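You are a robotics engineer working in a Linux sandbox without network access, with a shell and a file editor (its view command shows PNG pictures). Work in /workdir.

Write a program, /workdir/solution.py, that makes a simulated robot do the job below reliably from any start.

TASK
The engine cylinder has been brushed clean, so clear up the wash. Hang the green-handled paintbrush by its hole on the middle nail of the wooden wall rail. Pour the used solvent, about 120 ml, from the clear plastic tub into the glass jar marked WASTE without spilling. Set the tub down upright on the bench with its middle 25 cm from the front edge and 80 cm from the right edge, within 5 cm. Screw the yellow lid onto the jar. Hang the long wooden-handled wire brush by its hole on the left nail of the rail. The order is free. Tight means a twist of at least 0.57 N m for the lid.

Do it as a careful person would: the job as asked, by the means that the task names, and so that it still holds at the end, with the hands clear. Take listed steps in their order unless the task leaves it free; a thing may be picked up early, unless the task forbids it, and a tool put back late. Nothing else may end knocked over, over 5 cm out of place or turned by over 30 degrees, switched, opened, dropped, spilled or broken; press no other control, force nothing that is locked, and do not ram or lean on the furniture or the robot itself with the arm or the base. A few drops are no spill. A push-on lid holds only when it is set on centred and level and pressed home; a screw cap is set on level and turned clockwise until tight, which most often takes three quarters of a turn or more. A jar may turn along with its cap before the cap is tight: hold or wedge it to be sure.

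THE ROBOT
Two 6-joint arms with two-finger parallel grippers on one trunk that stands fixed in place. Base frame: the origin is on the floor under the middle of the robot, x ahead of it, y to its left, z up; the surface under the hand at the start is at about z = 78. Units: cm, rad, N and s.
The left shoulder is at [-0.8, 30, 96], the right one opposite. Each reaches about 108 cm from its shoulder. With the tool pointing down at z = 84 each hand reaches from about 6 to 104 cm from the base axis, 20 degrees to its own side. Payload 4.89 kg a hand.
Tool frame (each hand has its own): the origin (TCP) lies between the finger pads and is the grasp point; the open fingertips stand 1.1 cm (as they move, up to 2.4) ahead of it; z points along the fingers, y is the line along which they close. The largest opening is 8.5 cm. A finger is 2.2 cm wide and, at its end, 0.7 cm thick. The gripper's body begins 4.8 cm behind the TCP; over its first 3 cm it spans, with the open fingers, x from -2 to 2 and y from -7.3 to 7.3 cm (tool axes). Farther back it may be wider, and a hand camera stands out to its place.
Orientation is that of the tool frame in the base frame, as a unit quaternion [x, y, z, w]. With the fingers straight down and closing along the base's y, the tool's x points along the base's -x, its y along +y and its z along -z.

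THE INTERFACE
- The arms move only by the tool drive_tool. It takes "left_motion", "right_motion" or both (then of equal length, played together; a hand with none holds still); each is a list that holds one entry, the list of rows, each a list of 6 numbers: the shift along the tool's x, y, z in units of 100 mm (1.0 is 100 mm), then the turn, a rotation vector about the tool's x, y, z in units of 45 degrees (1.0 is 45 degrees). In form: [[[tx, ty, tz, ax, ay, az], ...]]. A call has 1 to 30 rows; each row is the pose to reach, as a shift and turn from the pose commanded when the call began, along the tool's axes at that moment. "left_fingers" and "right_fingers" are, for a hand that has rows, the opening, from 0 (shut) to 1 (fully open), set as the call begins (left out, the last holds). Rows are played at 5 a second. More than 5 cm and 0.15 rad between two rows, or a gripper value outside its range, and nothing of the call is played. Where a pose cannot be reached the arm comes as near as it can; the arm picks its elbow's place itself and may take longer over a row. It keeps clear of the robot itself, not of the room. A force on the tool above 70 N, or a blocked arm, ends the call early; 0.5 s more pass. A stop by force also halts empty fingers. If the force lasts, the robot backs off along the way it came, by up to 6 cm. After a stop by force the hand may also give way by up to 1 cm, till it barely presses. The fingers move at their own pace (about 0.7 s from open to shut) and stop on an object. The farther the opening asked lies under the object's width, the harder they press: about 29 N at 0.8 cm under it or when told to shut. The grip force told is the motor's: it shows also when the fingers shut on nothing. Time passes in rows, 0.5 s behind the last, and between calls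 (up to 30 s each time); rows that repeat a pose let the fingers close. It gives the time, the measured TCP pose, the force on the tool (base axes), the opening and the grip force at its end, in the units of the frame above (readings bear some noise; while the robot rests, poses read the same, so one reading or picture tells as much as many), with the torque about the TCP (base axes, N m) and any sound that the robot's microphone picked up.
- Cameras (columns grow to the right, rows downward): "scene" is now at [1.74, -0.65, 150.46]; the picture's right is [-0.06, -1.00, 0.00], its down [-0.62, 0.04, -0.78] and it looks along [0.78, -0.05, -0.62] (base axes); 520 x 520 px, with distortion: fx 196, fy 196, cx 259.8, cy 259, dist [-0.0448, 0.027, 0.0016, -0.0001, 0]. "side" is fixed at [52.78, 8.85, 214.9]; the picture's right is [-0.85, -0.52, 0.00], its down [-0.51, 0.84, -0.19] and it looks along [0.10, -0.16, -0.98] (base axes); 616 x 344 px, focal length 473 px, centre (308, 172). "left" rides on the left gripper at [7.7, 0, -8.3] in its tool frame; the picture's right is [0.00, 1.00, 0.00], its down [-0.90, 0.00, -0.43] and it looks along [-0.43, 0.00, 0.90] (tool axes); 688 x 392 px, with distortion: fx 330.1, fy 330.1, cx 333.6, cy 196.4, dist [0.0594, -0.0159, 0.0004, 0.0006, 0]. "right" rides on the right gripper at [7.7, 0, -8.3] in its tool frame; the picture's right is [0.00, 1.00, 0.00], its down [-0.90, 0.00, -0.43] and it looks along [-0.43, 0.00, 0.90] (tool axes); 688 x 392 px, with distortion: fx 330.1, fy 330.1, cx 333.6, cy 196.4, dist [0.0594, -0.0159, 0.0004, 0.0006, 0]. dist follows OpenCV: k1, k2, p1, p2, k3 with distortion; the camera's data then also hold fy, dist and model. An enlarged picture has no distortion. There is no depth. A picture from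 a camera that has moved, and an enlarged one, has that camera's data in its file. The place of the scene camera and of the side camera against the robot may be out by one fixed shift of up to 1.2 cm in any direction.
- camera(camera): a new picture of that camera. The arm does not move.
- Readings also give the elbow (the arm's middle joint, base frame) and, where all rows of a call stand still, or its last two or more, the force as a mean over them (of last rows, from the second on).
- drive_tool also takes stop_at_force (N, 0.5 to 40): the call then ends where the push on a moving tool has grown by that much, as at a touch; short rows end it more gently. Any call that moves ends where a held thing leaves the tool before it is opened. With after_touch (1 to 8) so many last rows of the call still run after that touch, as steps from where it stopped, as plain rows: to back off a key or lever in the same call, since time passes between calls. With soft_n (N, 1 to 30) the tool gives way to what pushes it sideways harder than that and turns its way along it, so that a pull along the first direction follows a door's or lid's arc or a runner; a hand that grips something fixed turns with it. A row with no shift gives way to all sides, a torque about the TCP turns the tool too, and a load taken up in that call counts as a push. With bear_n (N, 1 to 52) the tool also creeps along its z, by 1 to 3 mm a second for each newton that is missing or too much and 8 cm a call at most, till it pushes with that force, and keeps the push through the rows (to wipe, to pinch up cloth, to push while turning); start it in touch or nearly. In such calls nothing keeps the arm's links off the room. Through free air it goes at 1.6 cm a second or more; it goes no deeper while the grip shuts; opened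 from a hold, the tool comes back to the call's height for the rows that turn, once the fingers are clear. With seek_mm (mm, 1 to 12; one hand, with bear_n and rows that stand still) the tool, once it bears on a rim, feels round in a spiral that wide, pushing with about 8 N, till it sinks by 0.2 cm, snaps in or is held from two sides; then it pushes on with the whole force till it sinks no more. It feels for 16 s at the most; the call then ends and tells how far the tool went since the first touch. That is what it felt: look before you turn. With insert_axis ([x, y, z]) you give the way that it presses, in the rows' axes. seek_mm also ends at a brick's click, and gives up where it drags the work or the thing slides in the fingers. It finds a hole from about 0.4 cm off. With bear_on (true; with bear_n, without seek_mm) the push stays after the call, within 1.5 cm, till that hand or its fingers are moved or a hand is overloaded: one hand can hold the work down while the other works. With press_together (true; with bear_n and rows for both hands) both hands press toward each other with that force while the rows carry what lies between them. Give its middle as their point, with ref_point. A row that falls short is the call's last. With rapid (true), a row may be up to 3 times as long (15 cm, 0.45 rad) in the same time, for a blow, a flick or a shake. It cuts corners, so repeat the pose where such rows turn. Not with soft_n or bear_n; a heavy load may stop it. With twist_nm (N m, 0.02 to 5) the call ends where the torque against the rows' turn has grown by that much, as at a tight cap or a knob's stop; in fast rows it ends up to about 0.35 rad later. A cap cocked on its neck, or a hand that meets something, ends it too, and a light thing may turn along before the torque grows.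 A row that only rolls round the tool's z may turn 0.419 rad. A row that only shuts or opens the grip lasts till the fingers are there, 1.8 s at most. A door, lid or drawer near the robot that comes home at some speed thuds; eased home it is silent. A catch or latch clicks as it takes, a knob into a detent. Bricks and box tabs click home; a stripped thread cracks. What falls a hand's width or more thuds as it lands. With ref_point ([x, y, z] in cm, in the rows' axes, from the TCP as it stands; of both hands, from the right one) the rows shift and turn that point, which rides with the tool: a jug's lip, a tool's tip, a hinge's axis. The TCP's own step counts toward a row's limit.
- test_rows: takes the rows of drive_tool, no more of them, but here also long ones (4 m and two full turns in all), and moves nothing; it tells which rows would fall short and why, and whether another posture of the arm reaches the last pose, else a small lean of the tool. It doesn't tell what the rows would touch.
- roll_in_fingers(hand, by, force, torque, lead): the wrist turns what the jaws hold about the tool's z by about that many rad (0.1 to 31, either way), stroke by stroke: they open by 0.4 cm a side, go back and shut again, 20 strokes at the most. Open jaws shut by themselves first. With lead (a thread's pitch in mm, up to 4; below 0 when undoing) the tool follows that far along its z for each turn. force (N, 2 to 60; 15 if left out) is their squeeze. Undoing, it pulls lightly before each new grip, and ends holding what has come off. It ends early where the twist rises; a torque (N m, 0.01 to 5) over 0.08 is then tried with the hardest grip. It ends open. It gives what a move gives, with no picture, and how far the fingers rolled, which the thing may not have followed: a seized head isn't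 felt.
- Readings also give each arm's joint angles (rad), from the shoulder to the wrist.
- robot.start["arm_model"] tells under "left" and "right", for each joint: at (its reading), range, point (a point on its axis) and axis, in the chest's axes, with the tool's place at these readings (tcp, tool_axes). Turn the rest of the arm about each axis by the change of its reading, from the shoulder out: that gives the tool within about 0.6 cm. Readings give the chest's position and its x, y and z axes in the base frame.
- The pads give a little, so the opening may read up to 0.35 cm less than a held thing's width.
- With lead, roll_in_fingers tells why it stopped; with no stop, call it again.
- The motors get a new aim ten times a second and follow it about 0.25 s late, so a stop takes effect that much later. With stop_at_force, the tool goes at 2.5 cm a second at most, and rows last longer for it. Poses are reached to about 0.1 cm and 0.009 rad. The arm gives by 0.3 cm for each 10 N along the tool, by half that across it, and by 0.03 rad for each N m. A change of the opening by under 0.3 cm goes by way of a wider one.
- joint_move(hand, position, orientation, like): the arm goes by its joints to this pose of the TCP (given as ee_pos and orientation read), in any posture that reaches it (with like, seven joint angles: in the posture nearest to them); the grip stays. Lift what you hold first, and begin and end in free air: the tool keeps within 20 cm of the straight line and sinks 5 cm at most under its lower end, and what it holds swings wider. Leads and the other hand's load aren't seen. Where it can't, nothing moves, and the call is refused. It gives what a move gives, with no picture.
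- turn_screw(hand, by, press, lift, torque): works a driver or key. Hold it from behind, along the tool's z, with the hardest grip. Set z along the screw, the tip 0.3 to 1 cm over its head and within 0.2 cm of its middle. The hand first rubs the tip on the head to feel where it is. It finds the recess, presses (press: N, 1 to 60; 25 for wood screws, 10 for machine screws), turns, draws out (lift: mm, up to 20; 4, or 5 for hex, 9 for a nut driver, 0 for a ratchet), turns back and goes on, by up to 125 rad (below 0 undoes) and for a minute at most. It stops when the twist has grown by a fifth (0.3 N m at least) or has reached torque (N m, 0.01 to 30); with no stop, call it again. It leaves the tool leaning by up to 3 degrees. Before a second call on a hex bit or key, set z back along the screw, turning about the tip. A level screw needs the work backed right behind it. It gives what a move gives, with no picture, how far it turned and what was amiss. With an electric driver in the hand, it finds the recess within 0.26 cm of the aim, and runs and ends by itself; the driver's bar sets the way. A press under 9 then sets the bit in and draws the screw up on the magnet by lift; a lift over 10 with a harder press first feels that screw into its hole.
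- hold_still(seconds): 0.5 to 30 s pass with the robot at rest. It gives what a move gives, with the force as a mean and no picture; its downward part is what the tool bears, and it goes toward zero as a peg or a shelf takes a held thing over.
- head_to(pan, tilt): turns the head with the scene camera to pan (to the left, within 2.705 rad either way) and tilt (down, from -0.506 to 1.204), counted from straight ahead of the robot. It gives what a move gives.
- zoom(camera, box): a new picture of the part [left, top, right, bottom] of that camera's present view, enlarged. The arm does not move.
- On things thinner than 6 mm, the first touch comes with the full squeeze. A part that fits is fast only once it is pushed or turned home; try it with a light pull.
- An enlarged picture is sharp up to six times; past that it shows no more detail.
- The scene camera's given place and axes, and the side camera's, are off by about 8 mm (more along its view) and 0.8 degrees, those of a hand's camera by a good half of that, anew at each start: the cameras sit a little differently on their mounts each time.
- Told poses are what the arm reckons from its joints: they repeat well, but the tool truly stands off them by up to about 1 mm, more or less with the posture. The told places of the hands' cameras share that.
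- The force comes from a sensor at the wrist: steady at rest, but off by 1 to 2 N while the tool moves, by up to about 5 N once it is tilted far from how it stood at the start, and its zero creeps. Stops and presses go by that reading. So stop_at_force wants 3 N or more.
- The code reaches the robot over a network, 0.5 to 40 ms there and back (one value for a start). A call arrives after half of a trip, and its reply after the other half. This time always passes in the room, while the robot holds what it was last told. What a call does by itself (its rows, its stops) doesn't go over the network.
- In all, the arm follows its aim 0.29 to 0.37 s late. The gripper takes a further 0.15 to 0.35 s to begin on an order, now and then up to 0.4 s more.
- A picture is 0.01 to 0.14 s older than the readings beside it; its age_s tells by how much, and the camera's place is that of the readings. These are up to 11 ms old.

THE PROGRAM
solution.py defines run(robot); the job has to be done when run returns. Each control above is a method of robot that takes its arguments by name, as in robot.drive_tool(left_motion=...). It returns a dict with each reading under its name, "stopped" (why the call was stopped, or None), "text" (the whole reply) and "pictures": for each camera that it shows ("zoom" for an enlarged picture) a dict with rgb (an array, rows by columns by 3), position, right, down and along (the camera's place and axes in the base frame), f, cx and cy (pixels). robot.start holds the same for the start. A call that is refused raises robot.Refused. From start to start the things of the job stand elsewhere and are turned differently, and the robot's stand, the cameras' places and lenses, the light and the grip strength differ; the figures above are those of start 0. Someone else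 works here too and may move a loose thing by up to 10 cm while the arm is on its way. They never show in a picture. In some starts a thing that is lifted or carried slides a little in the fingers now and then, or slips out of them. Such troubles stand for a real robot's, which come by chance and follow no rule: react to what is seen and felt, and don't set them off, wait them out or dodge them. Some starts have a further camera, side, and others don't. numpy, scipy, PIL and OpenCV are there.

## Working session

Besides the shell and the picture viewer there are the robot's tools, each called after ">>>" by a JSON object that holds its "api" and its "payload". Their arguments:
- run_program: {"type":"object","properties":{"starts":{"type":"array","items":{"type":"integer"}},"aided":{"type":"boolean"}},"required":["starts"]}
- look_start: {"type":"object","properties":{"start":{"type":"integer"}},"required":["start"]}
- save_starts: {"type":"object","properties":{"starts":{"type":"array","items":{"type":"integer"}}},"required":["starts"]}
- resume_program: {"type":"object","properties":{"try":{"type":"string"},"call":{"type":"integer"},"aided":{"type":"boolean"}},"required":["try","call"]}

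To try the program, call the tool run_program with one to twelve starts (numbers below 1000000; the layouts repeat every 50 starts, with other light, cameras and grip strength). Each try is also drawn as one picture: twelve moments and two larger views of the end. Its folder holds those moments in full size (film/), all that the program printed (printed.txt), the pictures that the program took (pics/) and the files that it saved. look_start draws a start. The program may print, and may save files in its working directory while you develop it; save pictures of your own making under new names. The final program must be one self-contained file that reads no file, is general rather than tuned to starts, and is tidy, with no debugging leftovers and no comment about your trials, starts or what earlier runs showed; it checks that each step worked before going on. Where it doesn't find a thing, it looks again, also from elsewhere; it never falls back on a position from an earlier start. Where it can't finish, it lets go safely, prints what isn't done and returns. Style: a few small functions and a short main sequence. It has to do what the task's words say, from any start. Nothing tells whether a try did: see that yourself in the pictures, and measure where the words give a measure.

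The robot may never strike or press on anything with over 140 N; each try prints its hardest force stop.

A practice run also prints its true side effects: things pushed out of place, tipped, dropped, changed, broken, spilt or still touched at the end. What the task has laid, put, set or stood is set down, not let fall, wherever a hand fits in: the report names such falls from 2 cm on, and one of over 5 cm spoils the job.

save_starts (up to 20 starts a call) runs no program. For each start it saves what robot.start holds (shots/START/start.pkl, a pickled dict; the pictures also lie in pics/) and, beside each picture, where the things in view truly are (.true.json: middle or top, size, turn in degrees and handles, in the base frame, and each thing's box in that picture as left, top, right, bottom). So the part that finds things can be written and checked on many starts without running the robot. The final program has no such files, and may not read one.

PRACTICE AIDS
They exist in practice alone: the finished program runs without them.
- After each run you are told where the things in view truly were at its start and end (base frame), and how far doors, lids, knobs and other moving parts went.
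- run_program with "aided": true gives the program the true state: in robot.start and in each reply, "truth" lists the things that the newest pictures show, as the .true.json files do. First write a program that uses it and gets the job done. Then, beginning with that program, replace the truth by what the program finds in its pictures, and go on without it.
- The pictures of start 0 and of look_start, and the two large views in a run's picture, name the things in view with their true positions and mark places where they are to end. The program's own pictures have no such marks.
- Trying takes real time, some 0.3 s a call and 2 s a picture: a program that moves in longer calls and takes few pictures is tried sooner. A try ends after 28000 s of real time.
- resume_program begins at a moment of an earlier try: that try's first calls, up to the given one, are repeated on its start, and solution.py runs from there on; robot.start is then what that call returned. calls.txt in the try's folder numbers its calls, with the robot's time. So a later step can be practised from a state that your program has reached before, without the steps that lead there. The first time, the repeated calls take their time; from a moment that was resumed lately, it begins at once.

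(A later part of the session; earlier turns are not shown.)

>>> {"api": "run_program", "payload": {"starts": [12,86,99,103,113,115,122,128,141,144], "aided": true}}

```text
start 12: the program ran to its end; ended at 603 s after 275 calls; force stops 0; side effects: none; picture: runs/041_start12/film.png
truly, at the start (base frame, cm): pale bristled brush middle [84.3, -27.4, 84.1], turned 54.0 degrees; middle nail top [104.5, -7.0, 130.4], turned -90.0 degrees; wash tub middle [89.7, -27.8, 80.7], turned -144.0 degrees; waste jar middle [55.9, -47.4, 84.9], turned -81.0 degrees; wash bench top [67.3, -5.0, 78.0], turned -90.0 degrees; wire brush middle [68.8, 27.3, 80.0], turned -7.0 degrees; left nail top [104.5, 4.0, 130.4], turned -90.0 degrees
truly, at the end (base frame, cm): pale bristled brush middle [104.5, -6.9, 122.8], turned 178.0 degrees; middle nail top [104.5, -7.0, 130.4], turned -90.0 degrees; wash tub middle [52.1, -4.8, 80.7], turned 180.0 degrees; waste jar middle [56.0, -47.2, 84.9], turned -93.0 degrees; wash bench top [67.3, -5.0, 78.0], turned -90.0 degrees; wire brush middle [105.0, 3.7, 117.7], turned 178.0 degrees; left nail top [104.5, 4.0, 130.4], turned -90.0 degrees; lid middle [56.0, -47.2, 91.4], turned -17.0 degrees; vice jaw middle [27.0, -74.0, 85.0], slid to 0.0 (shut 0.0, open 8.0)
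truly, parts that move: parts scale tare button slides from 0 (shut) to 2 (open) mm: -0 at the start, -0 to -0 on the way, -0 at the end; vice jaw slides from 0 (shut) to 80 (open) mm: 0 at the start, 0 to 0 on the way, 0 at the end; vice screw bar turns from 0 (shut) to 200 (open) degrees: 0 at the start, 0 to 0 on the way, 0 at the end
The wash is cleared up.

start 86: the program ran to its end; ended at 632 s after 291 calls; force stops 0; side effects: none; picture: runs/041_start86/film.png
truly, at the start (base frame, cm): pale bristled brush middle [79.3, -27.4, 84.1], turned 54.0 degrees; middle nail top [99.5, -7.0, 130.4], turned -90.0 degrees; wash tub middle [84.7, -27.8, 80.7], turned -144.0 degrees; waste jar middle [55.0, -25.0, 84.9], turned -135.0 degrees; wash bench top [62.3, -5.0, 78.0], turned -90.0 degrees; wire brush middle [36.4, 20.8, 80.0], turned -26.0 degrees; left nail top [99.5, 4.0, 130.4], turned -90.0 degrees
truly, at the end (base frame, cm): pale bristled brush middle [99.6, -7.0, 122.8], turned 169.0 degrees; middle nail top [99.5, -7.0, 130.4], turned -90.0 degrees; wash tub middle [47.3, -5.1, 80.7], turned 180.0 degrees; waste jar middle [54.9, -25.0, 84.9], turned -143.0 degrees; wash bench top [62.3, -5.0, 78.0], turned -90.0 degrees; wire brush middle [100.1, 4.1, 117.7], turned 176.0 degrees; left nail top [99.5, 4.0, 130.4], turned -90.0 degrees
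truly, parts that move: parts scale tare button slides from 0 (shut) to 2 (open) mm: -0 at the start, -0 to -0 on the way, -0 at the end; vice jaw slides from 0 (shut) to 80 (open) mm: 0 at the start, 0 to 0 on the way, 0 at the end; top spares chest drawer slides from 0 (shut) to 315 (open) mm: 0 at the start, 0 to 0 on the way, 0 at the end; second spares chest drawer slides from 0 (shut) to 315 (open) mm: 0 at the start, 0 to 0 on the way, 0 at the end
The wash is cleared up.

start 99: the program ran to its end; ended at 1005 s after 437 calls; force stops 0; side effects: none; picture: runs/041_start99/film.png
truly, at the start (base frame, cm): pale bristled brush middle [84.3, -17.4, 84.1], turned 54.0 degrees; middle nail top [104.5, 3.0, 130.4], turned -90.0 degrees; wash tub middle [89.7, -17.8, 80.7], turned -144.0 degrees; waste jar middle [57.3, -36.6, 84.9], turned -12.0 degrees; wash bench top [67.3, 5.0, 78.0], turned -90.0 degrees; wire brush middle [51.0, 26.9, 80.0], turned -155.0 degrees; left nail top [104.5, 14.0, 130.4], turned -90.0 degrees
truly, at the end (base frame, cm): pale bristled brush middle [104.6, 3.0, 122.8], turned 166.0 degrees; middle nail top [104.5, 3.0, 130.4], turned -90.0 degrees; wash tub middle [52.2, 5.3, 80.7], turned -180.0 degrees; waste jar middle [57.4, -36.6, 84.9], turned -16.0 degrees; wash bench top [67.3, 5.0, 78.0], turned -90.0 degrees; wire brush middle [104.6, 13.7, 117.8], turned 180.0 degrees; left nail top [104.5, 14.0, 130.4], turned -90.0 degrees; vice jaw middle [26.9, -64.0, 85.0], slid to 0.0 (shut 0.0, open 8.0); lid middle [57.4, -36.6, 91.4], turned -14.0 degrees
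truly, parts that move: vice jaw slides from 0 (shut) to 80 (open) mm: 0 at the start, 0 to 0 on the way, 0 at the end; parts scale tare button slides from 0 (shut) to 2 (open) mm: -0 at the start, -0 to -0 on the way, -0 at the end; top spares chest drawer slides from 0 (shut) to 315 (open) mm: 0 at the start, 0 to 0 on the way, 0 at the end; vice screw bar turns from 0 (shut) to 200 (open) degrees: 0 at the start, 0 to 0 on the way, 0 at the end
Trouble with the paintbrush: the grip missed
Trouble with the paintbrush: the left arm did not get through (stopped in row 9 (left hand): the held thing left the tool; the commanded pose is now t
Trouble with the paintbrush: the left arm did not get through (stopped in row 9 (left hand): the held thing left the tool; the commanded pose is now t
Trouble with the paintbrush: the left arm did not get through (stopped in row 8 (left hand): the held thing left the tool; the commanded pose is now t
The wash is cleared up.

start 103: the program ran to its end; ended at 741 s after 333 calls; force stops 0; side effects: none; picture: runs/041_start103/film.png
truly, at the start (base frame, cm): pale bristled brush middle [84.3, -7.4, 84.1], turned 54.0 degrees; middle nail top [104.5, 13.0, 130.4], turned -90.0 degrees; wash tub middle [89.7, -7.8, 80.7], turned -144.0 degrees; waste jar middle [51.8, -26.9, 84.9], turned 26.0 degrees; wash bench top [67.3, 15.0, 78.0], turned -90.0 degrees; wire brush middle [68.5, 42.2, 80.0], turned -106.0 degrees; left nail top [104.5, 24.0, 130.4], turned -90.0 degrees
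truly, at the end (base frame, cm): pale bristled brush middle [104.3, 13.0, 122.8], turned 178.0 degrees; middle nail top [104.5, 13.0, 130.4], turned -90.0 degrees; wash tub middle [51.8, 14.8, 80.7], turned 180.0 degrees; waste jar middle [51.7, -26.9, 84.9], turned 19.0 degrees; wash bench top [67.3, 15.0, 78.0], turned -90.0 degrees; wire brush middle [105.2, 23.9, 117.7], turned -172.0 degrees; left nail top [104.5, 24.0, 130.4], turned -90.0 degrees; vice jaw middle [26.9, -54.0, 85.0], slid to 0.0 (shut 0.0, open 8.0); lid middle [51.7, -26.9, 91.4], turned -17.0 degrees
truly, parts that move: vice jaw slides from 0 (shut) to 80 (open) mm: 0 at the start, 0 to 0 on the way, 0 at the end; vice screw bar turns from 0 (shut) to 200 (open) degrees: 0 at the start, 0 to 0 on the way, 0 at the end; degreaser spray trigger turns from 0 (shut) to 20 (open) degrees: -0 at the start, -0 to -0 on the way, -0 at the end
Trouble with the paintbrush: the fingers met something on their way down
The wash is cleared up.

start 113: the program ran to its end; ended at 603 s after 278 calls; force stops 0; side effects: none; picture: runs/041_start113/film.png
truly, at the start (base frame, cm): pale bristled brush middle [84.3, -27.4, 84.1], turned 54.0 degrees; middle nail top [104.5, -7.0, 130.4], turned -90.0 degrees; wash tub middle [89.7, -27.8, 80.7], turned -144.0 degrees; waste jar middle [60.0, -25.5, 84.9], turned -174.0 degrees; wash bench top [67.3, -5.0, 78.0], turned -90.0 degrees; wire brush middle [61.9, 25.5, 80.0], turned 86.0 degrees; left nail top [104.5, 4.0, 130.4], turned -90.0 degrees
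truly, at the end (base frame, cm): pale bristled brush middle [104.5, -7.1, 122.8], turned -162.0 degrees; middle nail top [104.5, -7.0, 130.4], turned -90.0 degrees; wash tub middle [52.1, -4.6, 80.7], turned -180.0 degrees; waste jar middle [60.2, -25.5, 84.9], turned 178.0 degrees; wash bench top [67.3, -5.0, 78.0], turned -90.0 degrees; wire brush middle [105.2, 3.7, 117.7], turned 178.0 degrees; left nail top [104.5, 4.0, 130.4], turned -90.0 degrees; vice jaw middle [27.0, -74.0, 85.0], slid to 0.0 (shut 0.0, open 8.0)
truly, parts that move: parts scale tare button slides from 0 (shut) to 2 (open) mm: -0 at the start, -0 to -0 on the way, -0 at the end; vice jaw slides from 0 (shut) to 80 (open) mm: 0 at the start, 0 to 0 on the way, 0 at the end
The wash is cleared up.

start 115: the program ran to its end; ended at 606 s after 279 calls; force stops 0; side effects: none; picture: runs/041_start115/film.png
truly, at the start (base frame, cm): pale bristled brush middle [84.3, -22.4, 84.1], turned 54.0 degrees; middle nail top [104.5, -2.0, 130.4], turned -90.0 degrees; wash tub middle [89.7, -22.8, 80.7], turned -144.0 degrees; waste jar middle [65.7, -21.1, 84.9], turned 177.0 degrees; wash bench top [67.2, 0.0, 78.0], turned -90.0 degrees; wire brush middle [57.2, 23.2, 80.0], turned 27.0 degrees; left nail top [104.5, 9.0, 130.4], turned -90.0 degrees
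truly, at the end (base frame, cm): pale bristled brush middle [104.6, -2.1, 122.8], turned -168.0 degrees; middle nail top [104.5, -2.0, 130.4], turned -90.0 degrees; wash tub middle [51.9, 0.1, 80.7], turned -180.0 degrees; waste jar middle [66.0, -21.1, 84.9], turned 161.0 degrees; wash bench top [67.2, 0.0, 78.0], turned -90.0 degrees; wire brush middle [104.8, 9.0, 117.7], turned 166.0 degrees; left nail top [104.5, 9.0, 130.4], turned -90.0 degrees; vice jaw middle [26.9, -69.0, 85.0], slid to 0.0 (shut 0.0, open 8.0)
truly, parts that move: parts scale tare button slides from 0 (shut) to 2 (open) mm: -0 at the start, -0 to -0 on the way, -0 at the end; vice jaw slides from 0 (shut) to 80 (open) mm: 0 at the start, 0 to 0 on the way, 0 at the end; top spares chest drawer slides from 0 (shut) to 315 (open) mm: 0 at the start, 0 to 0 on the way, 0 at the end
The wash is cleared up.

start 122: the program ran to its end; ended at 787 s after 362 calls; force stops 0; side effects: none; picture: runs/041_start122/film.png
truly, at the start (base frame, cm): pale bristled brush middle [79.3, -22.4, 84.1], turned 54.0 degrees; middle nail top [99.5, -2.0, 130.4], turned -90.0 degrees; wash tub middle [84.7, -22.8, 80.7], turned -144.0 degrees; waste jar middle [67.5, -4.2, 84.9], turned 47.0 degrees; wash bench top [62.2, 0.0, 78.0], turned -90.0 degrees; wire brush middle [57.0, 34.3, 80.0], turned -28.0 degrees; left nail top [99.5, 9.0, 130.4], turned -90.0 degrees
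truly, at the end (base frame, cm): pale bristled brush middle [99.5, -2.0, 122.8], turned 168.0 degrees; middle nail top [99.5, -2.0, 130.4], turned -90.0 degrees; wash tub middle [47.1, 0.1, 80.7], turned 180.0 degrees; waste jar middle [67.8, -4.4, 84.9], turned -57.0 degrees; wash bench top [62.2, 0.0, 78.0], turned -90.0 degrees; wire brush middle [100.2, 8.9, 117.7], turned -173.0 degrees; left nail top [99.5, 9.0, 130.4], turned -90.0 degrees; vice jaw middle [21.9, -69.0, 85.0], slid to 0.0 (shut 0.0, open 8.0)
truly, parts that move: parts scale tare button slides from 0 (shut) to 2 (open) mm: -0 at the start, -0 to -0 on the way, -0 at the end; vice jaw slides from 0 (shut) to 80 (open) mm: 0 at the start, 0 to 0 on the way, 0 at the end; top spares chest drawer slides from 0 (shut) to 315 (open) mm: 0 at the start, 0 to 0 on the way, 0 at the end
Trouble with the lid: the right arm did not get through (a pose was out of reach)
The wash is cleared up.

start 128: the program ran to its end; ended at 743 s after 337 calls; force stops 0; side effects: none; picture: runs/041_start128/film.png
truly, at the start (base frame, cm): pale bristled brush middle [79.3, -27.4, 84.1], turned 54.0 degrees; middle nail top [99.5, -7.0, 130.4], turned -90.0 degrees; wash tub middle [84.7, -27.8, 80.7], turned -144.0 degrees; waste jar middle [66.5, -46.1, 84.9], turned 62.0 degrees; wash bench top [62.2, -5.0, 78.0], turned -90.0 degrees; wire brush middle [44.8, 26.0, 80.0], turned -57.0 degrees; left nail top [99.5, 4.0, 130.4], turned -90.0 degrees
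truly, at the end (base frame, cm): pale bristled brush middle [99.6, -7.1, 122.8], turned -176.0 degrees; middle nail top [99.5, -7.0, 130.4], turned -90.0 degrees; wash tub middle [46.9, -4.6, 80.7], turned -180.0 degrees; waste jar middle [66.9, -46.0, 84.9], turned 53.0 degrees; wash bench top [62.2, -5.0, 78.0], turned -90.0 degrees; wire brush middle [100.1, 4.1, 117.7], turned 176.0 degrees; left nail top [99.5, 4.0, 130.4], turned -90.0 degrees; lid middle [66.9, -46.0, 91.4], turned -13.0 degrees
truly, parts that move: parts scale tare button slides from 0 (shut) to 2 (open) mm: -0 at the start, -0 to -0 on the way, -0 at the end; vice jaw slides from 0 (shut) to 80 (open) mm: 0 at the start, 0 to 0 on the way, 0 at the end; top spares chest drawer slides from 0 (shut) to 315 (open) mm: 0 at the start, 0 to 0 on the way, 0 at the end; second spares chest drawer slides from 0 (shut) to 315 (open) mm: 0 at the start, 0 to 0 on the way, 0 at the end
The wash is cleared up.

start 141: the program ran to its end; ended at 645 s after 295 calls; force stops 0; side effects: none; picture: runs/041_start141/film.png
truly, at the start (base frame, cm): pale bristled brush middle [84.3, -27.4, 84.1], turned 54.0 degrees; middle nail top [104.5, -7.0, 130.4], turned -90.0 degrees; wash tub middle [89.7, -27.8, 80.7], turned -144.0 degrees; waste jar middle [52.6, -46.9, 84.9], turned -30.0 degrees; wash bench top [67.3, -5.0, 78.0], turned -90.0 degrees; wire brush middle [68.6, 24.3, 80.0], turned -83.0 degrees; left nail top [104.5, 4.0, 130.4], turned -90.0 degrees
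truly, at the end (base frame, cm): pale bristled brush middle [104.3, -7.0, 122.8], turned 166.0 degrees; middle nail top [104.5, -7.0, 130.4], turned -90.0 degrees; wash tub middle [51.9, -4.9, 80.7], turned 180.0 degrees; waste jar middle [52.5, -46.0, 84.9], turned -37.0 degrees; wash bench top [67.3, -5.0, 78.0], turned -90.0 degrees; wire brush middle [105.0, 3.8, 117.7], turned -180.0 degrees; left nail top [104.5, 4.0, 130.4], turned -90.0 degrees; lid middle [52.5, -46.0, 91.4], turned -17.0 degrees; vice jaw middle [27.0, -74.0, 85.0], slid to 0.0 (shut 0.0, open 8.0)
truly, parts that move: parts scale tare button slides from 0 (shut) to 2 (open) mm: -0 at the start, -0 to -0 on the way, -0 at the end; vice jaw slides from 0 (shut) to 80 (open) mm: 0 at the start, 0 to 0 on the way, 0 at the end; vice screw bar turns from 0 (shut) to 200 (open) degrees: 0 at the start, 0 to 0 on the way, 0 at the end
The wash is cleared up.

start 144: the program ran to its end; ended at 585 s after 270 calls; force stops 0; side effects: none; picture: runs/041_start144/film.png
truly, at the start (base frame, cm): pale bristled brush middle [84.3, -22.4, 84.1], turned 54.0 degrees; middle nail top [104.5, -2.0, 130.4], turned -90.0 degrees; wash tub middle [89.7, -22.8, 80.7], turned -144.0 degrees; waste jar middle [59.7, -26.4, 84.9], turned -84.0 degrees; wash bench top [67.2, 0.0, 78.0], turned -90.0 degrees; wire brush middle [52.1, 27.4, 80.0], turned -92.0 degrees; left nail top [104.5, 9.0, 130.4], turned -90.0 degrees
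truly, at the end (base frame, cm): pale bristled brush middle [104.7, -2.1, 122.7], turned -168.0 degrees; middle nail top [104.5, -2.0, 130.4], turned -90.0 degrees; wash tub middle [51.9, -0.6, 80.7], turned 180.0 degrees; waste jar middle [59.6, -26.3, 84.9], turned -87.0 degrees; wash bench top [67.2, 0.0, 78.0], turned -90.0 degrees; wire brush middle [105.0, 9.1, 117.7], turned 176.0 degrees; left nail top [104.5, 9.0, 130.4], turned -90.0 degrees; vice jaw middle [26.9, -69.0, 85.0], slid to 0.0 (shut 0.0, open 8.0)
truly, parts that move: parts scale tare button slides from 0 (shut) to 2 (open) mm: -0 at the start, -0 to -0 on the way, -0 at the end; vice jaw slides from 0 (shut) to 80 (open) mm: 0 at the start, 0 to 0 on the way, 0 at the end; top spares chest drawer slides from 0 (shut) to 315 (open) mm: 0 at the start, 0 to 0 on the way, 0 at the end
The wash is cleared up.
```

```bash
cd /workdir/dev; wc -l main.py; sed -n 1,330p main.py
```

```text
1029 main.py
"""Clears up the wash: hangs both brushes, empties the tub into the jar, sets it down, screws the lid on.

Lengths are in cm. A pose is a 4 x 4 matrix, in the base frame unless said otherwise.
"""
from collections import namedtuple

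import cv2
import numpy as np
from numpy import radians as rad
from numpy.linalg import inv, norm
from scipy.optimize import least_squares
from scipy.spatial.distance import cdist
from scipy.spatial.transform import Rotation

X, Y, Z = np.eye(3)
BENCH = 78.0      # height of the bench top
CRUISE = 104.0    # TCP height at which a hand and its load pass over the things on the bench
OPEN = 8.5        # widest opening of the fingers
TIPS = 2.4        # shut fingertips ahead of the TCP


class Failed(Exception):
    """A step did not work."""


# ---------------------------------------------------------------- geometry

def unit(v):
    return np.asarray(v, float) / norm(v, axis=-1, keepdims=True)


def heading(angle):
    return np.array([np.cos(angle), np.sin(angle), 0.0])


def pose(origin, z, x):
    z = unit(z)
    x = unit(x - z * np.dot(x, z))
    return np.vstack([np.column_stack([x, np.cross(z, x), z, origin]), [0, 0, 0, 1]])


def shift(*v):
    return pose(np.ravel(v), Z, X)


def turn(vector):
    T = np.eye(4)
    T[:3, :3] = Rotation.from_rotvec(vector).as_matrix()
    return T


def rotvec(T):
    return Rotation.from_matrix(T[:3, :3]).as_rotvec()


def at(T):
    return T[:3, 3]


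def apply(T, points):
    return np.asarray(points, float) @ T[:3, :3].T + at(T)


def placed(T, origin):
    return shift(origin - at(T)) @ T


def between(A, B, step=4.0, angle=0.13):
    """Poses in even steps on the straight way from A to B."""
    way, spin = at(B) - at(A), rotvec(inv(A) @ B)
    n = int(max(norm(way) / step, norm(spin) / angle)) + 1
    return [shift(way * k / n) @ A @ turn(spin * k / n) for k in range(1, n + 1)]


def grid(span, scale):
    """x and y of a square of half-side span, with scale points to the cm."""
    ticks = np.arange(-round(span * scale), round(span * scale) + 1) / scale
    return np.meshgrid(ticks, ticks)


# ---------------------------------------------------------------- the robot

UPPER_ARM, FOREARM, SIDESTEP, WRIST, HAND = 42.5, 39.2, 13.4, 10.0, 24.2
HAND_OUTLINE = [[x, y * side, z] for x, y, z in ((10, 3, -8), (2, 7, -7), (-2, 7, -7), (0, 2, -16), (0, 3, -27))
                for side in (1, -1)]
ARM_BASE = np.array([6.0, -42.0, 96.0])    # of the right arm; the left one is its mirror image
JOINT_LOW = np.array([-2.96, -1.65, -np.inf, -1.15, 0.3, -3.05])
JOINT_HIGH = np.array([2.96, 1.95, 2.86, 4.76, 2.84, 3.05])


class Picture:
    """A hand camera's picture, with its colour cast and the error of its mount taken out."""

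    def __init__(self, data, mount_error, cast):
        self.rgb = (data["rgb"] / cast).astype(np.float32)
        self.pose = pose(data["position"], data["along"], data["right"]) @ mount_error
        self.lens = np.array([[data["f"], 0, data["cx"]], [0, data.get("fy", data["f"]), data["cy"]], [0, 0, 1]])
        self.dist = np.zeros(5) if data.get("dist") is None else np.array(data["dist"], float)

    def pixel(self, points, camera=None):
        local = apply(inv(self.pose if camera is None else camera), points)
        x, y = (np.clip(local[..., i] / np.maximum(local[..., 2], 0.1), -1.5, 1.5) for i in (0, 1))
        k1, k2, p1, p2, k3 = self.dist
        r = x * x + y * y
        gain = 1 + r * (k1 + r * (k2 + r * k3)) + 2 * (p1 * y + p2 * x)
        return np.stack([x * gain + p2 * r, y * gain + p1 * r], -1) * self.lens.diagonal()[:2] + self.lens[:2, 2]

    def ray(self, pixels):
        xy = cv2.undistortPoints(np.array(pixels, float).reshape(-1, 1, 2), self.lens, self.dist)
        return unit(xy.reshape(np.shape(pixels)) @ self.pose[:3, :2].T + self.pose[:3, 2])

    def flatten(self, plane, span, scale):
        """The picture as it falls on the xy plane of a pose; black where it shows nothing."""
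        x, y = grid(span, scale)
        pixels = self.pixel(apply(plane, np.dstack([x, y, 0 * x])))
        return cv2.remap(self.rgb, pixels.astype(np.float32), None, cv2.INTER_LINEAR)


class Arm:
    def __init__(self, robot, side):
        self.robot, self.side = robot, side
        self.sign = 1 if side == "right" else -1
        self.mirror = np.diag([1.0, self.sign, 1, 1])
        self.mount_error, self.cast = np.eye(4), np.ones(3)
        self.read(robot.start)
        self.aim = self.pose
        self.taken_at = None    # where the hand picked up what it holds
        self.first = Picture(robot.start["pictures"][side], self.mount_error, self.cast)
        self.mount = inv(self.pose) @ self.first.pose

    def read(self, reply):
        place, quaternion, self.force, self.moment, self.gap = (
            np.array(reply[f"{self.side}_{key}"], float)
            for key in ("ee_pos", "orientation", "wrist_force", "moment", "finger_gap"))
        self.pose = shift(place) @ turn(Rotation.from_quat(quaternion).as_rotvec())

    def joints(self, T):
        """Joint angles for a tool pose, and how much farther the arm could stretch."""
        x, _, z, origin = (self.mirror @ T @ self.mirror)[:3].T
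        centre = origin - HAND * z - ARM_BASE
        q1 = np.arctan2(centre[1], centre[0]) - np.arcsin(min(1, SIDESTEP / norm(centre[:2])))
        out, across = heading(q1), heading(q1 + np.pi / 2)
        link = unit(np.cross(z, across))
        far, high = np.array([out, Z]) @ (centre - WRIST * link)
        q3 = np.arccos(np.clip((far**2 + high**2 - UPPER_ARM**2 - FOREARM**2) / (2 * UPPER_ARM * FOREARM), -1, 1))
        q2 = np.arctan2(far, high) - np.arctan2(FOREARM * np.sin(q3), UPPER_ARM + FOREARM * np.cos(q3))
        q4 = (q2 + q3 + np.arctan2(link[2], link @ out) + 1.33) % (2 * np.pi) - 1.33
        q6 = np.arctan2(x @ np.cross(link, z), -x @ link)
        return np.array([q1, q2, q3, q4, np.arccos(z @ across), q6]), UPPER_ARM + FOREARM - np.hypot(far, high)

    def attitude(self, q):
        """The tool's orientation at these joint angles."""
        T = turn(Z * q[0]) @ turn(Y * (np.pi + q[1] + q[2] - q[3])) @ turn(X * (q[4] - np.pi / 2)) @ turn(Z * q[5])
        return self.mirror @ T @ self.mirror

    def rolled(self, T, roll):
        """T turned about its z until the last joint stands at roll."""
        return T @ turn(Z * self.sign * (roll - self.joints(T)[0][5]))

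    def drawn_in(self, T):
        """T shifted toward the arm's base as far as its reach asks for."""
        for _ in range(3):
            T = shift(min(self.joints(T)[1] - 0.5, 0) * self.outward(at(T))) @ T
        return T

    def above(self, T):
        return self.drawn_in(shift(Z * max(0, CRUISE - T[2, 3])) @ T)

    def outward(self, spot):
        return unit((spot - apply(self.mirror, ARM_BASE)) * [1, 1, 0])

    def slack(self, T, load=()):
        """The least room, in cm, to the end of the arm's reach, to its joint limits and to the robot's body."""
        q, stretch = self.joints(T)
        out, aside = heading(q[0]), SIDESTEP * heading(q[0] + np.pi / 2)
        elbow = ARM_BASE + UPPER_ARM * (np.sin(q[1]) * out + np.cos(q[1]) * Z)
        wrist = elbow + FOREARM * (np.sin(q[1] + q[2]) * out + np.cos(q[1] + q[2]) * Z)
        chain = [ARM_BASE, ARM_BASE + aside, elbow + aside, elbow, wrist]
        links = np.linspace(chain[:-1], chain[1:], 9).reshape(-1, 3)
        hand = apply(self.mirror @ T, [[10, 0, -9], [0, 0, -10], *load])
        return min(stretch, 20 * min(*(q - JOINT_LOW), *(JOINT_HIGH - q)), cdist(links, hand).min() - 7,
                   hand[:, 0].min() - 17, apply(T, -HAND * Z)[0] - 22, wrist[2] - BENCH - 19)

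    def drive(self, path, grip=None, **options):
        """Plays a list of poses; gives the reason if it was stopped on the way."""
        if grip is not None:
            options[f"{self.side}_fingers"] = grip / OPEN
        for start in range(0, len(path), 30):
            part = path[start:start + 30]
            rows = [[*(at(D) / 10), *(rotvec(D) / rad(45))] for D in inv(self.aim) @ np.array(part)]
            reply = self.robot.drive_tool(**{f"{self.side}_motion": [rows]}, **options)
            self.read(reply)
            self.aim = part[-1]
            if reply["stopped"] or norm(at(self.pose) - at(self.aim)) > 3:
                self.aim = self.pose if norm(rows[-1][3:]) > 0.01 else placed(self.aim, at(self.pose))
                return reply["stopped"] or "a pose was out of reach"
        return None

    def follow(self, path, grip=None):
        """Plays a list of poses through free air and comes to rest."""
        stopped = self.drive(path + path[-1:] * 2, grip)
        if stopped:
            raise Failed(f"the {self.side} arm did not get through ({stopped})")
        if norm(rotvec(inv(self.aim) @ self.pose)) > 0.04:
            self.aim = self.pose
        elif norm(at(self.pose) - at(self.aim)) > 0.15:
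            self.aim = placed(self.aim, at(self.pose))

    def line(self, T, step=4.0, grip=None):
        self.follow(between(self.aim, T, step), grip)

    def feel(self, T, force=5, step=0.3):
        """Creeps toward T; tells whether it touched something on the way."""
        return bool(self.drive(between(self.aim, T, step) + [T], stop_at_force=force))

    def withdraw(self, T):
        """Eases out of a contact; fingers that come free stop a call, so it goes on after a stop."""
        for _ in range(4):
            if not self.drive(between(self.aim, T, 0.3)):
                return

    def travel(self, T, grip=None):
        """Goes straight and smoothly to T, turning the way that the wrist allows; a level load stays level."""
        start, a, b = self.aim, self.joints(self.aim)[0], self.joints(T)[0]
        way, spin, swing = at(T) - at(start), rotvec(T @ inv(start)), self.sign * ((b - a)[0] - (b - a)[5])
        yaw = spin[2] + 2 * np.pi * round((swing - spin[2]) / (2 * np.pi))
        n = int(max(np.abs(b - a).max() / 0.09, norm(way) / 2.5)) + 2
        path = [start]
        for k in (1 - np.cos(np.linspace(0, np.pi, n + 1)[1:])) / 2:
            facing = turn(Z * yaw * k) @ start if norm(spin[:2]) < 0.1 else self.attitude(a + (b - a) * k)
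            path += between(path[-1], self.drawn_in(placed(facing, at(start) + way * k)), 4.9, 0.148)
        self.follow(path[1:] + between(path[-1], T), grip)

    def hop(self, T, grip=None):
        """Goes to T over the top of the things on the bench."""
        if len(between(self.aim, T, 2, 0.2)) > 1:
            self.rise()
            self.travel(self.above(T), grip)
        self.line(T, 2, grip)

    def grip(self, opening):
        self.drive([self.aim] * 4, opening)

    def rise(self):
        if self.aim[2, 3] < CRUISE - 1:
            self.line(self.above(self.aim), 2)

    def park(self):
        self.rise()
        self.travel(pose([42, -58 * self.sign, 122], -Z, -X))

    def look(self):
        data = self.robot.camera(camera=self.side)["pictures"][self.side]
        return Picture(data, self.mount_error, self.cast)

    def zoom(self, point, radius):
        """An enlarged picture of what lies within radius of a point."""
        camera = self.pose @ self.mount @ self.mount_error
        centre, size = self.first.pixel(point, camera), np.array(self.first.rgb.shape[1::-1])
        if (centre < 0).any() or (centre > size).any():
            raise Failed("a place to look at is out of the camera's view")
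        half = radius * self.first.lens[0, 0] / apply(inv(camera), point)[2]
        box = [int(v) for v in (*np.maximum(centre - half, 0), *np.minimum(centre + half, size))]
        data = self.robot.zoom(camera=self.side, box=box)["pictures"]["zoom"]
        return Picture(data, self.mount_error, self.cast)


# ---------------------------------------------------------------- what the things look like

def ramp(value, low, high):
    return np.clip((value - low) / (high - low), 0, 1)


def narrow(image, width):
    """Keeps what stands out in streaks under width pixels wide."""
    return cv2.morphologyEx(image, cv2.MORPH_TOPHAT, cv2.getStructuringElement(cv2.MORPH_ELLIPSE, (int(width) | 1,) * 2))


def yellow(rgb, scale):
    r, g, b = cv2.split(rgb)
    return ramp((np.minimum(r, g) - b) / (g + 60), 0.15, 0.27)


def tinged_yellow(rgb):
    """Yellow of any brightness, so also the lid's shaded side."""
    r, g, b = cv2.split(cv2.GaussianBlur(rgb, (0, 0), 1))
    return np.minimum(r, g) - b > 0.3 * (np.maximum(r, g) + 10)


def olive(rgb):
    r, g, b = cv2.split(rgb)
    return ramp((np.minimum(r, g) - b) / (g + 10), 0, 0.2)


def yellow_streak(rgb, scale):
    r, g, b = cv2.split(rgb)
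    return ramp(narrow(np.minimum(r, g) - b, scale) / (np.maximum(r, g) + 60), 0.03, 0.14)


def green(rgb, scale):
    r, g, b = cv2.split(rgb)
    return ramp((g - np.maximum(r, b)) / (g + 60), 0.12, 0.26)


def wood(rgb, scale):
    r, g, b = cv2.split(rgb)
    return np.minimum(ramp((r - b) / (r + 60), 0.06, 0.16), ramp((r - g) / (r + 60), 0.01, 0.06))


def pale_streak(rgb, scale):
    light = np.log(cv2.GaussianBlur(rgb.min(-1), (0, 0), 0.12 * scale) + 10)
    return ramp(narrow(light, 1.6 * scale), 0.05, 0.3)


def disc(radius, bore=-1):
    return lambda x, y: (np.hypot(x, y) < radius) & (np.hypot(x, y) > bore)


def handle(stations, half_widths):
    return lambda x, y: np.abs(y) < np.interp(x, stations, half_widths, left=0, right=0)


def tub_rim(x, y):
    return disc(2.0, 1.3)(np.maximum(np.abs(x) - 5.8, 0), np.maximum(np.abs(y) - 3.45, 0))


# A thing is known by the colour of a level outline; outlines has one for each way it may lie, by height over the bench.
# It reaches size from its middle and repeats itself after symmetry degrees. A brush's x points toward its hole.
Thing = namedtuple("Thing", "name colour outlines size symmetry contrast")
LID_RADIUS, JAR_RING, JAR_MOUTH, LID_SEAT, TUB_HEIGHT, ON_SIDE = 4.26, 12.4, 13.8, 14.4, 5.5, 1.5
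```

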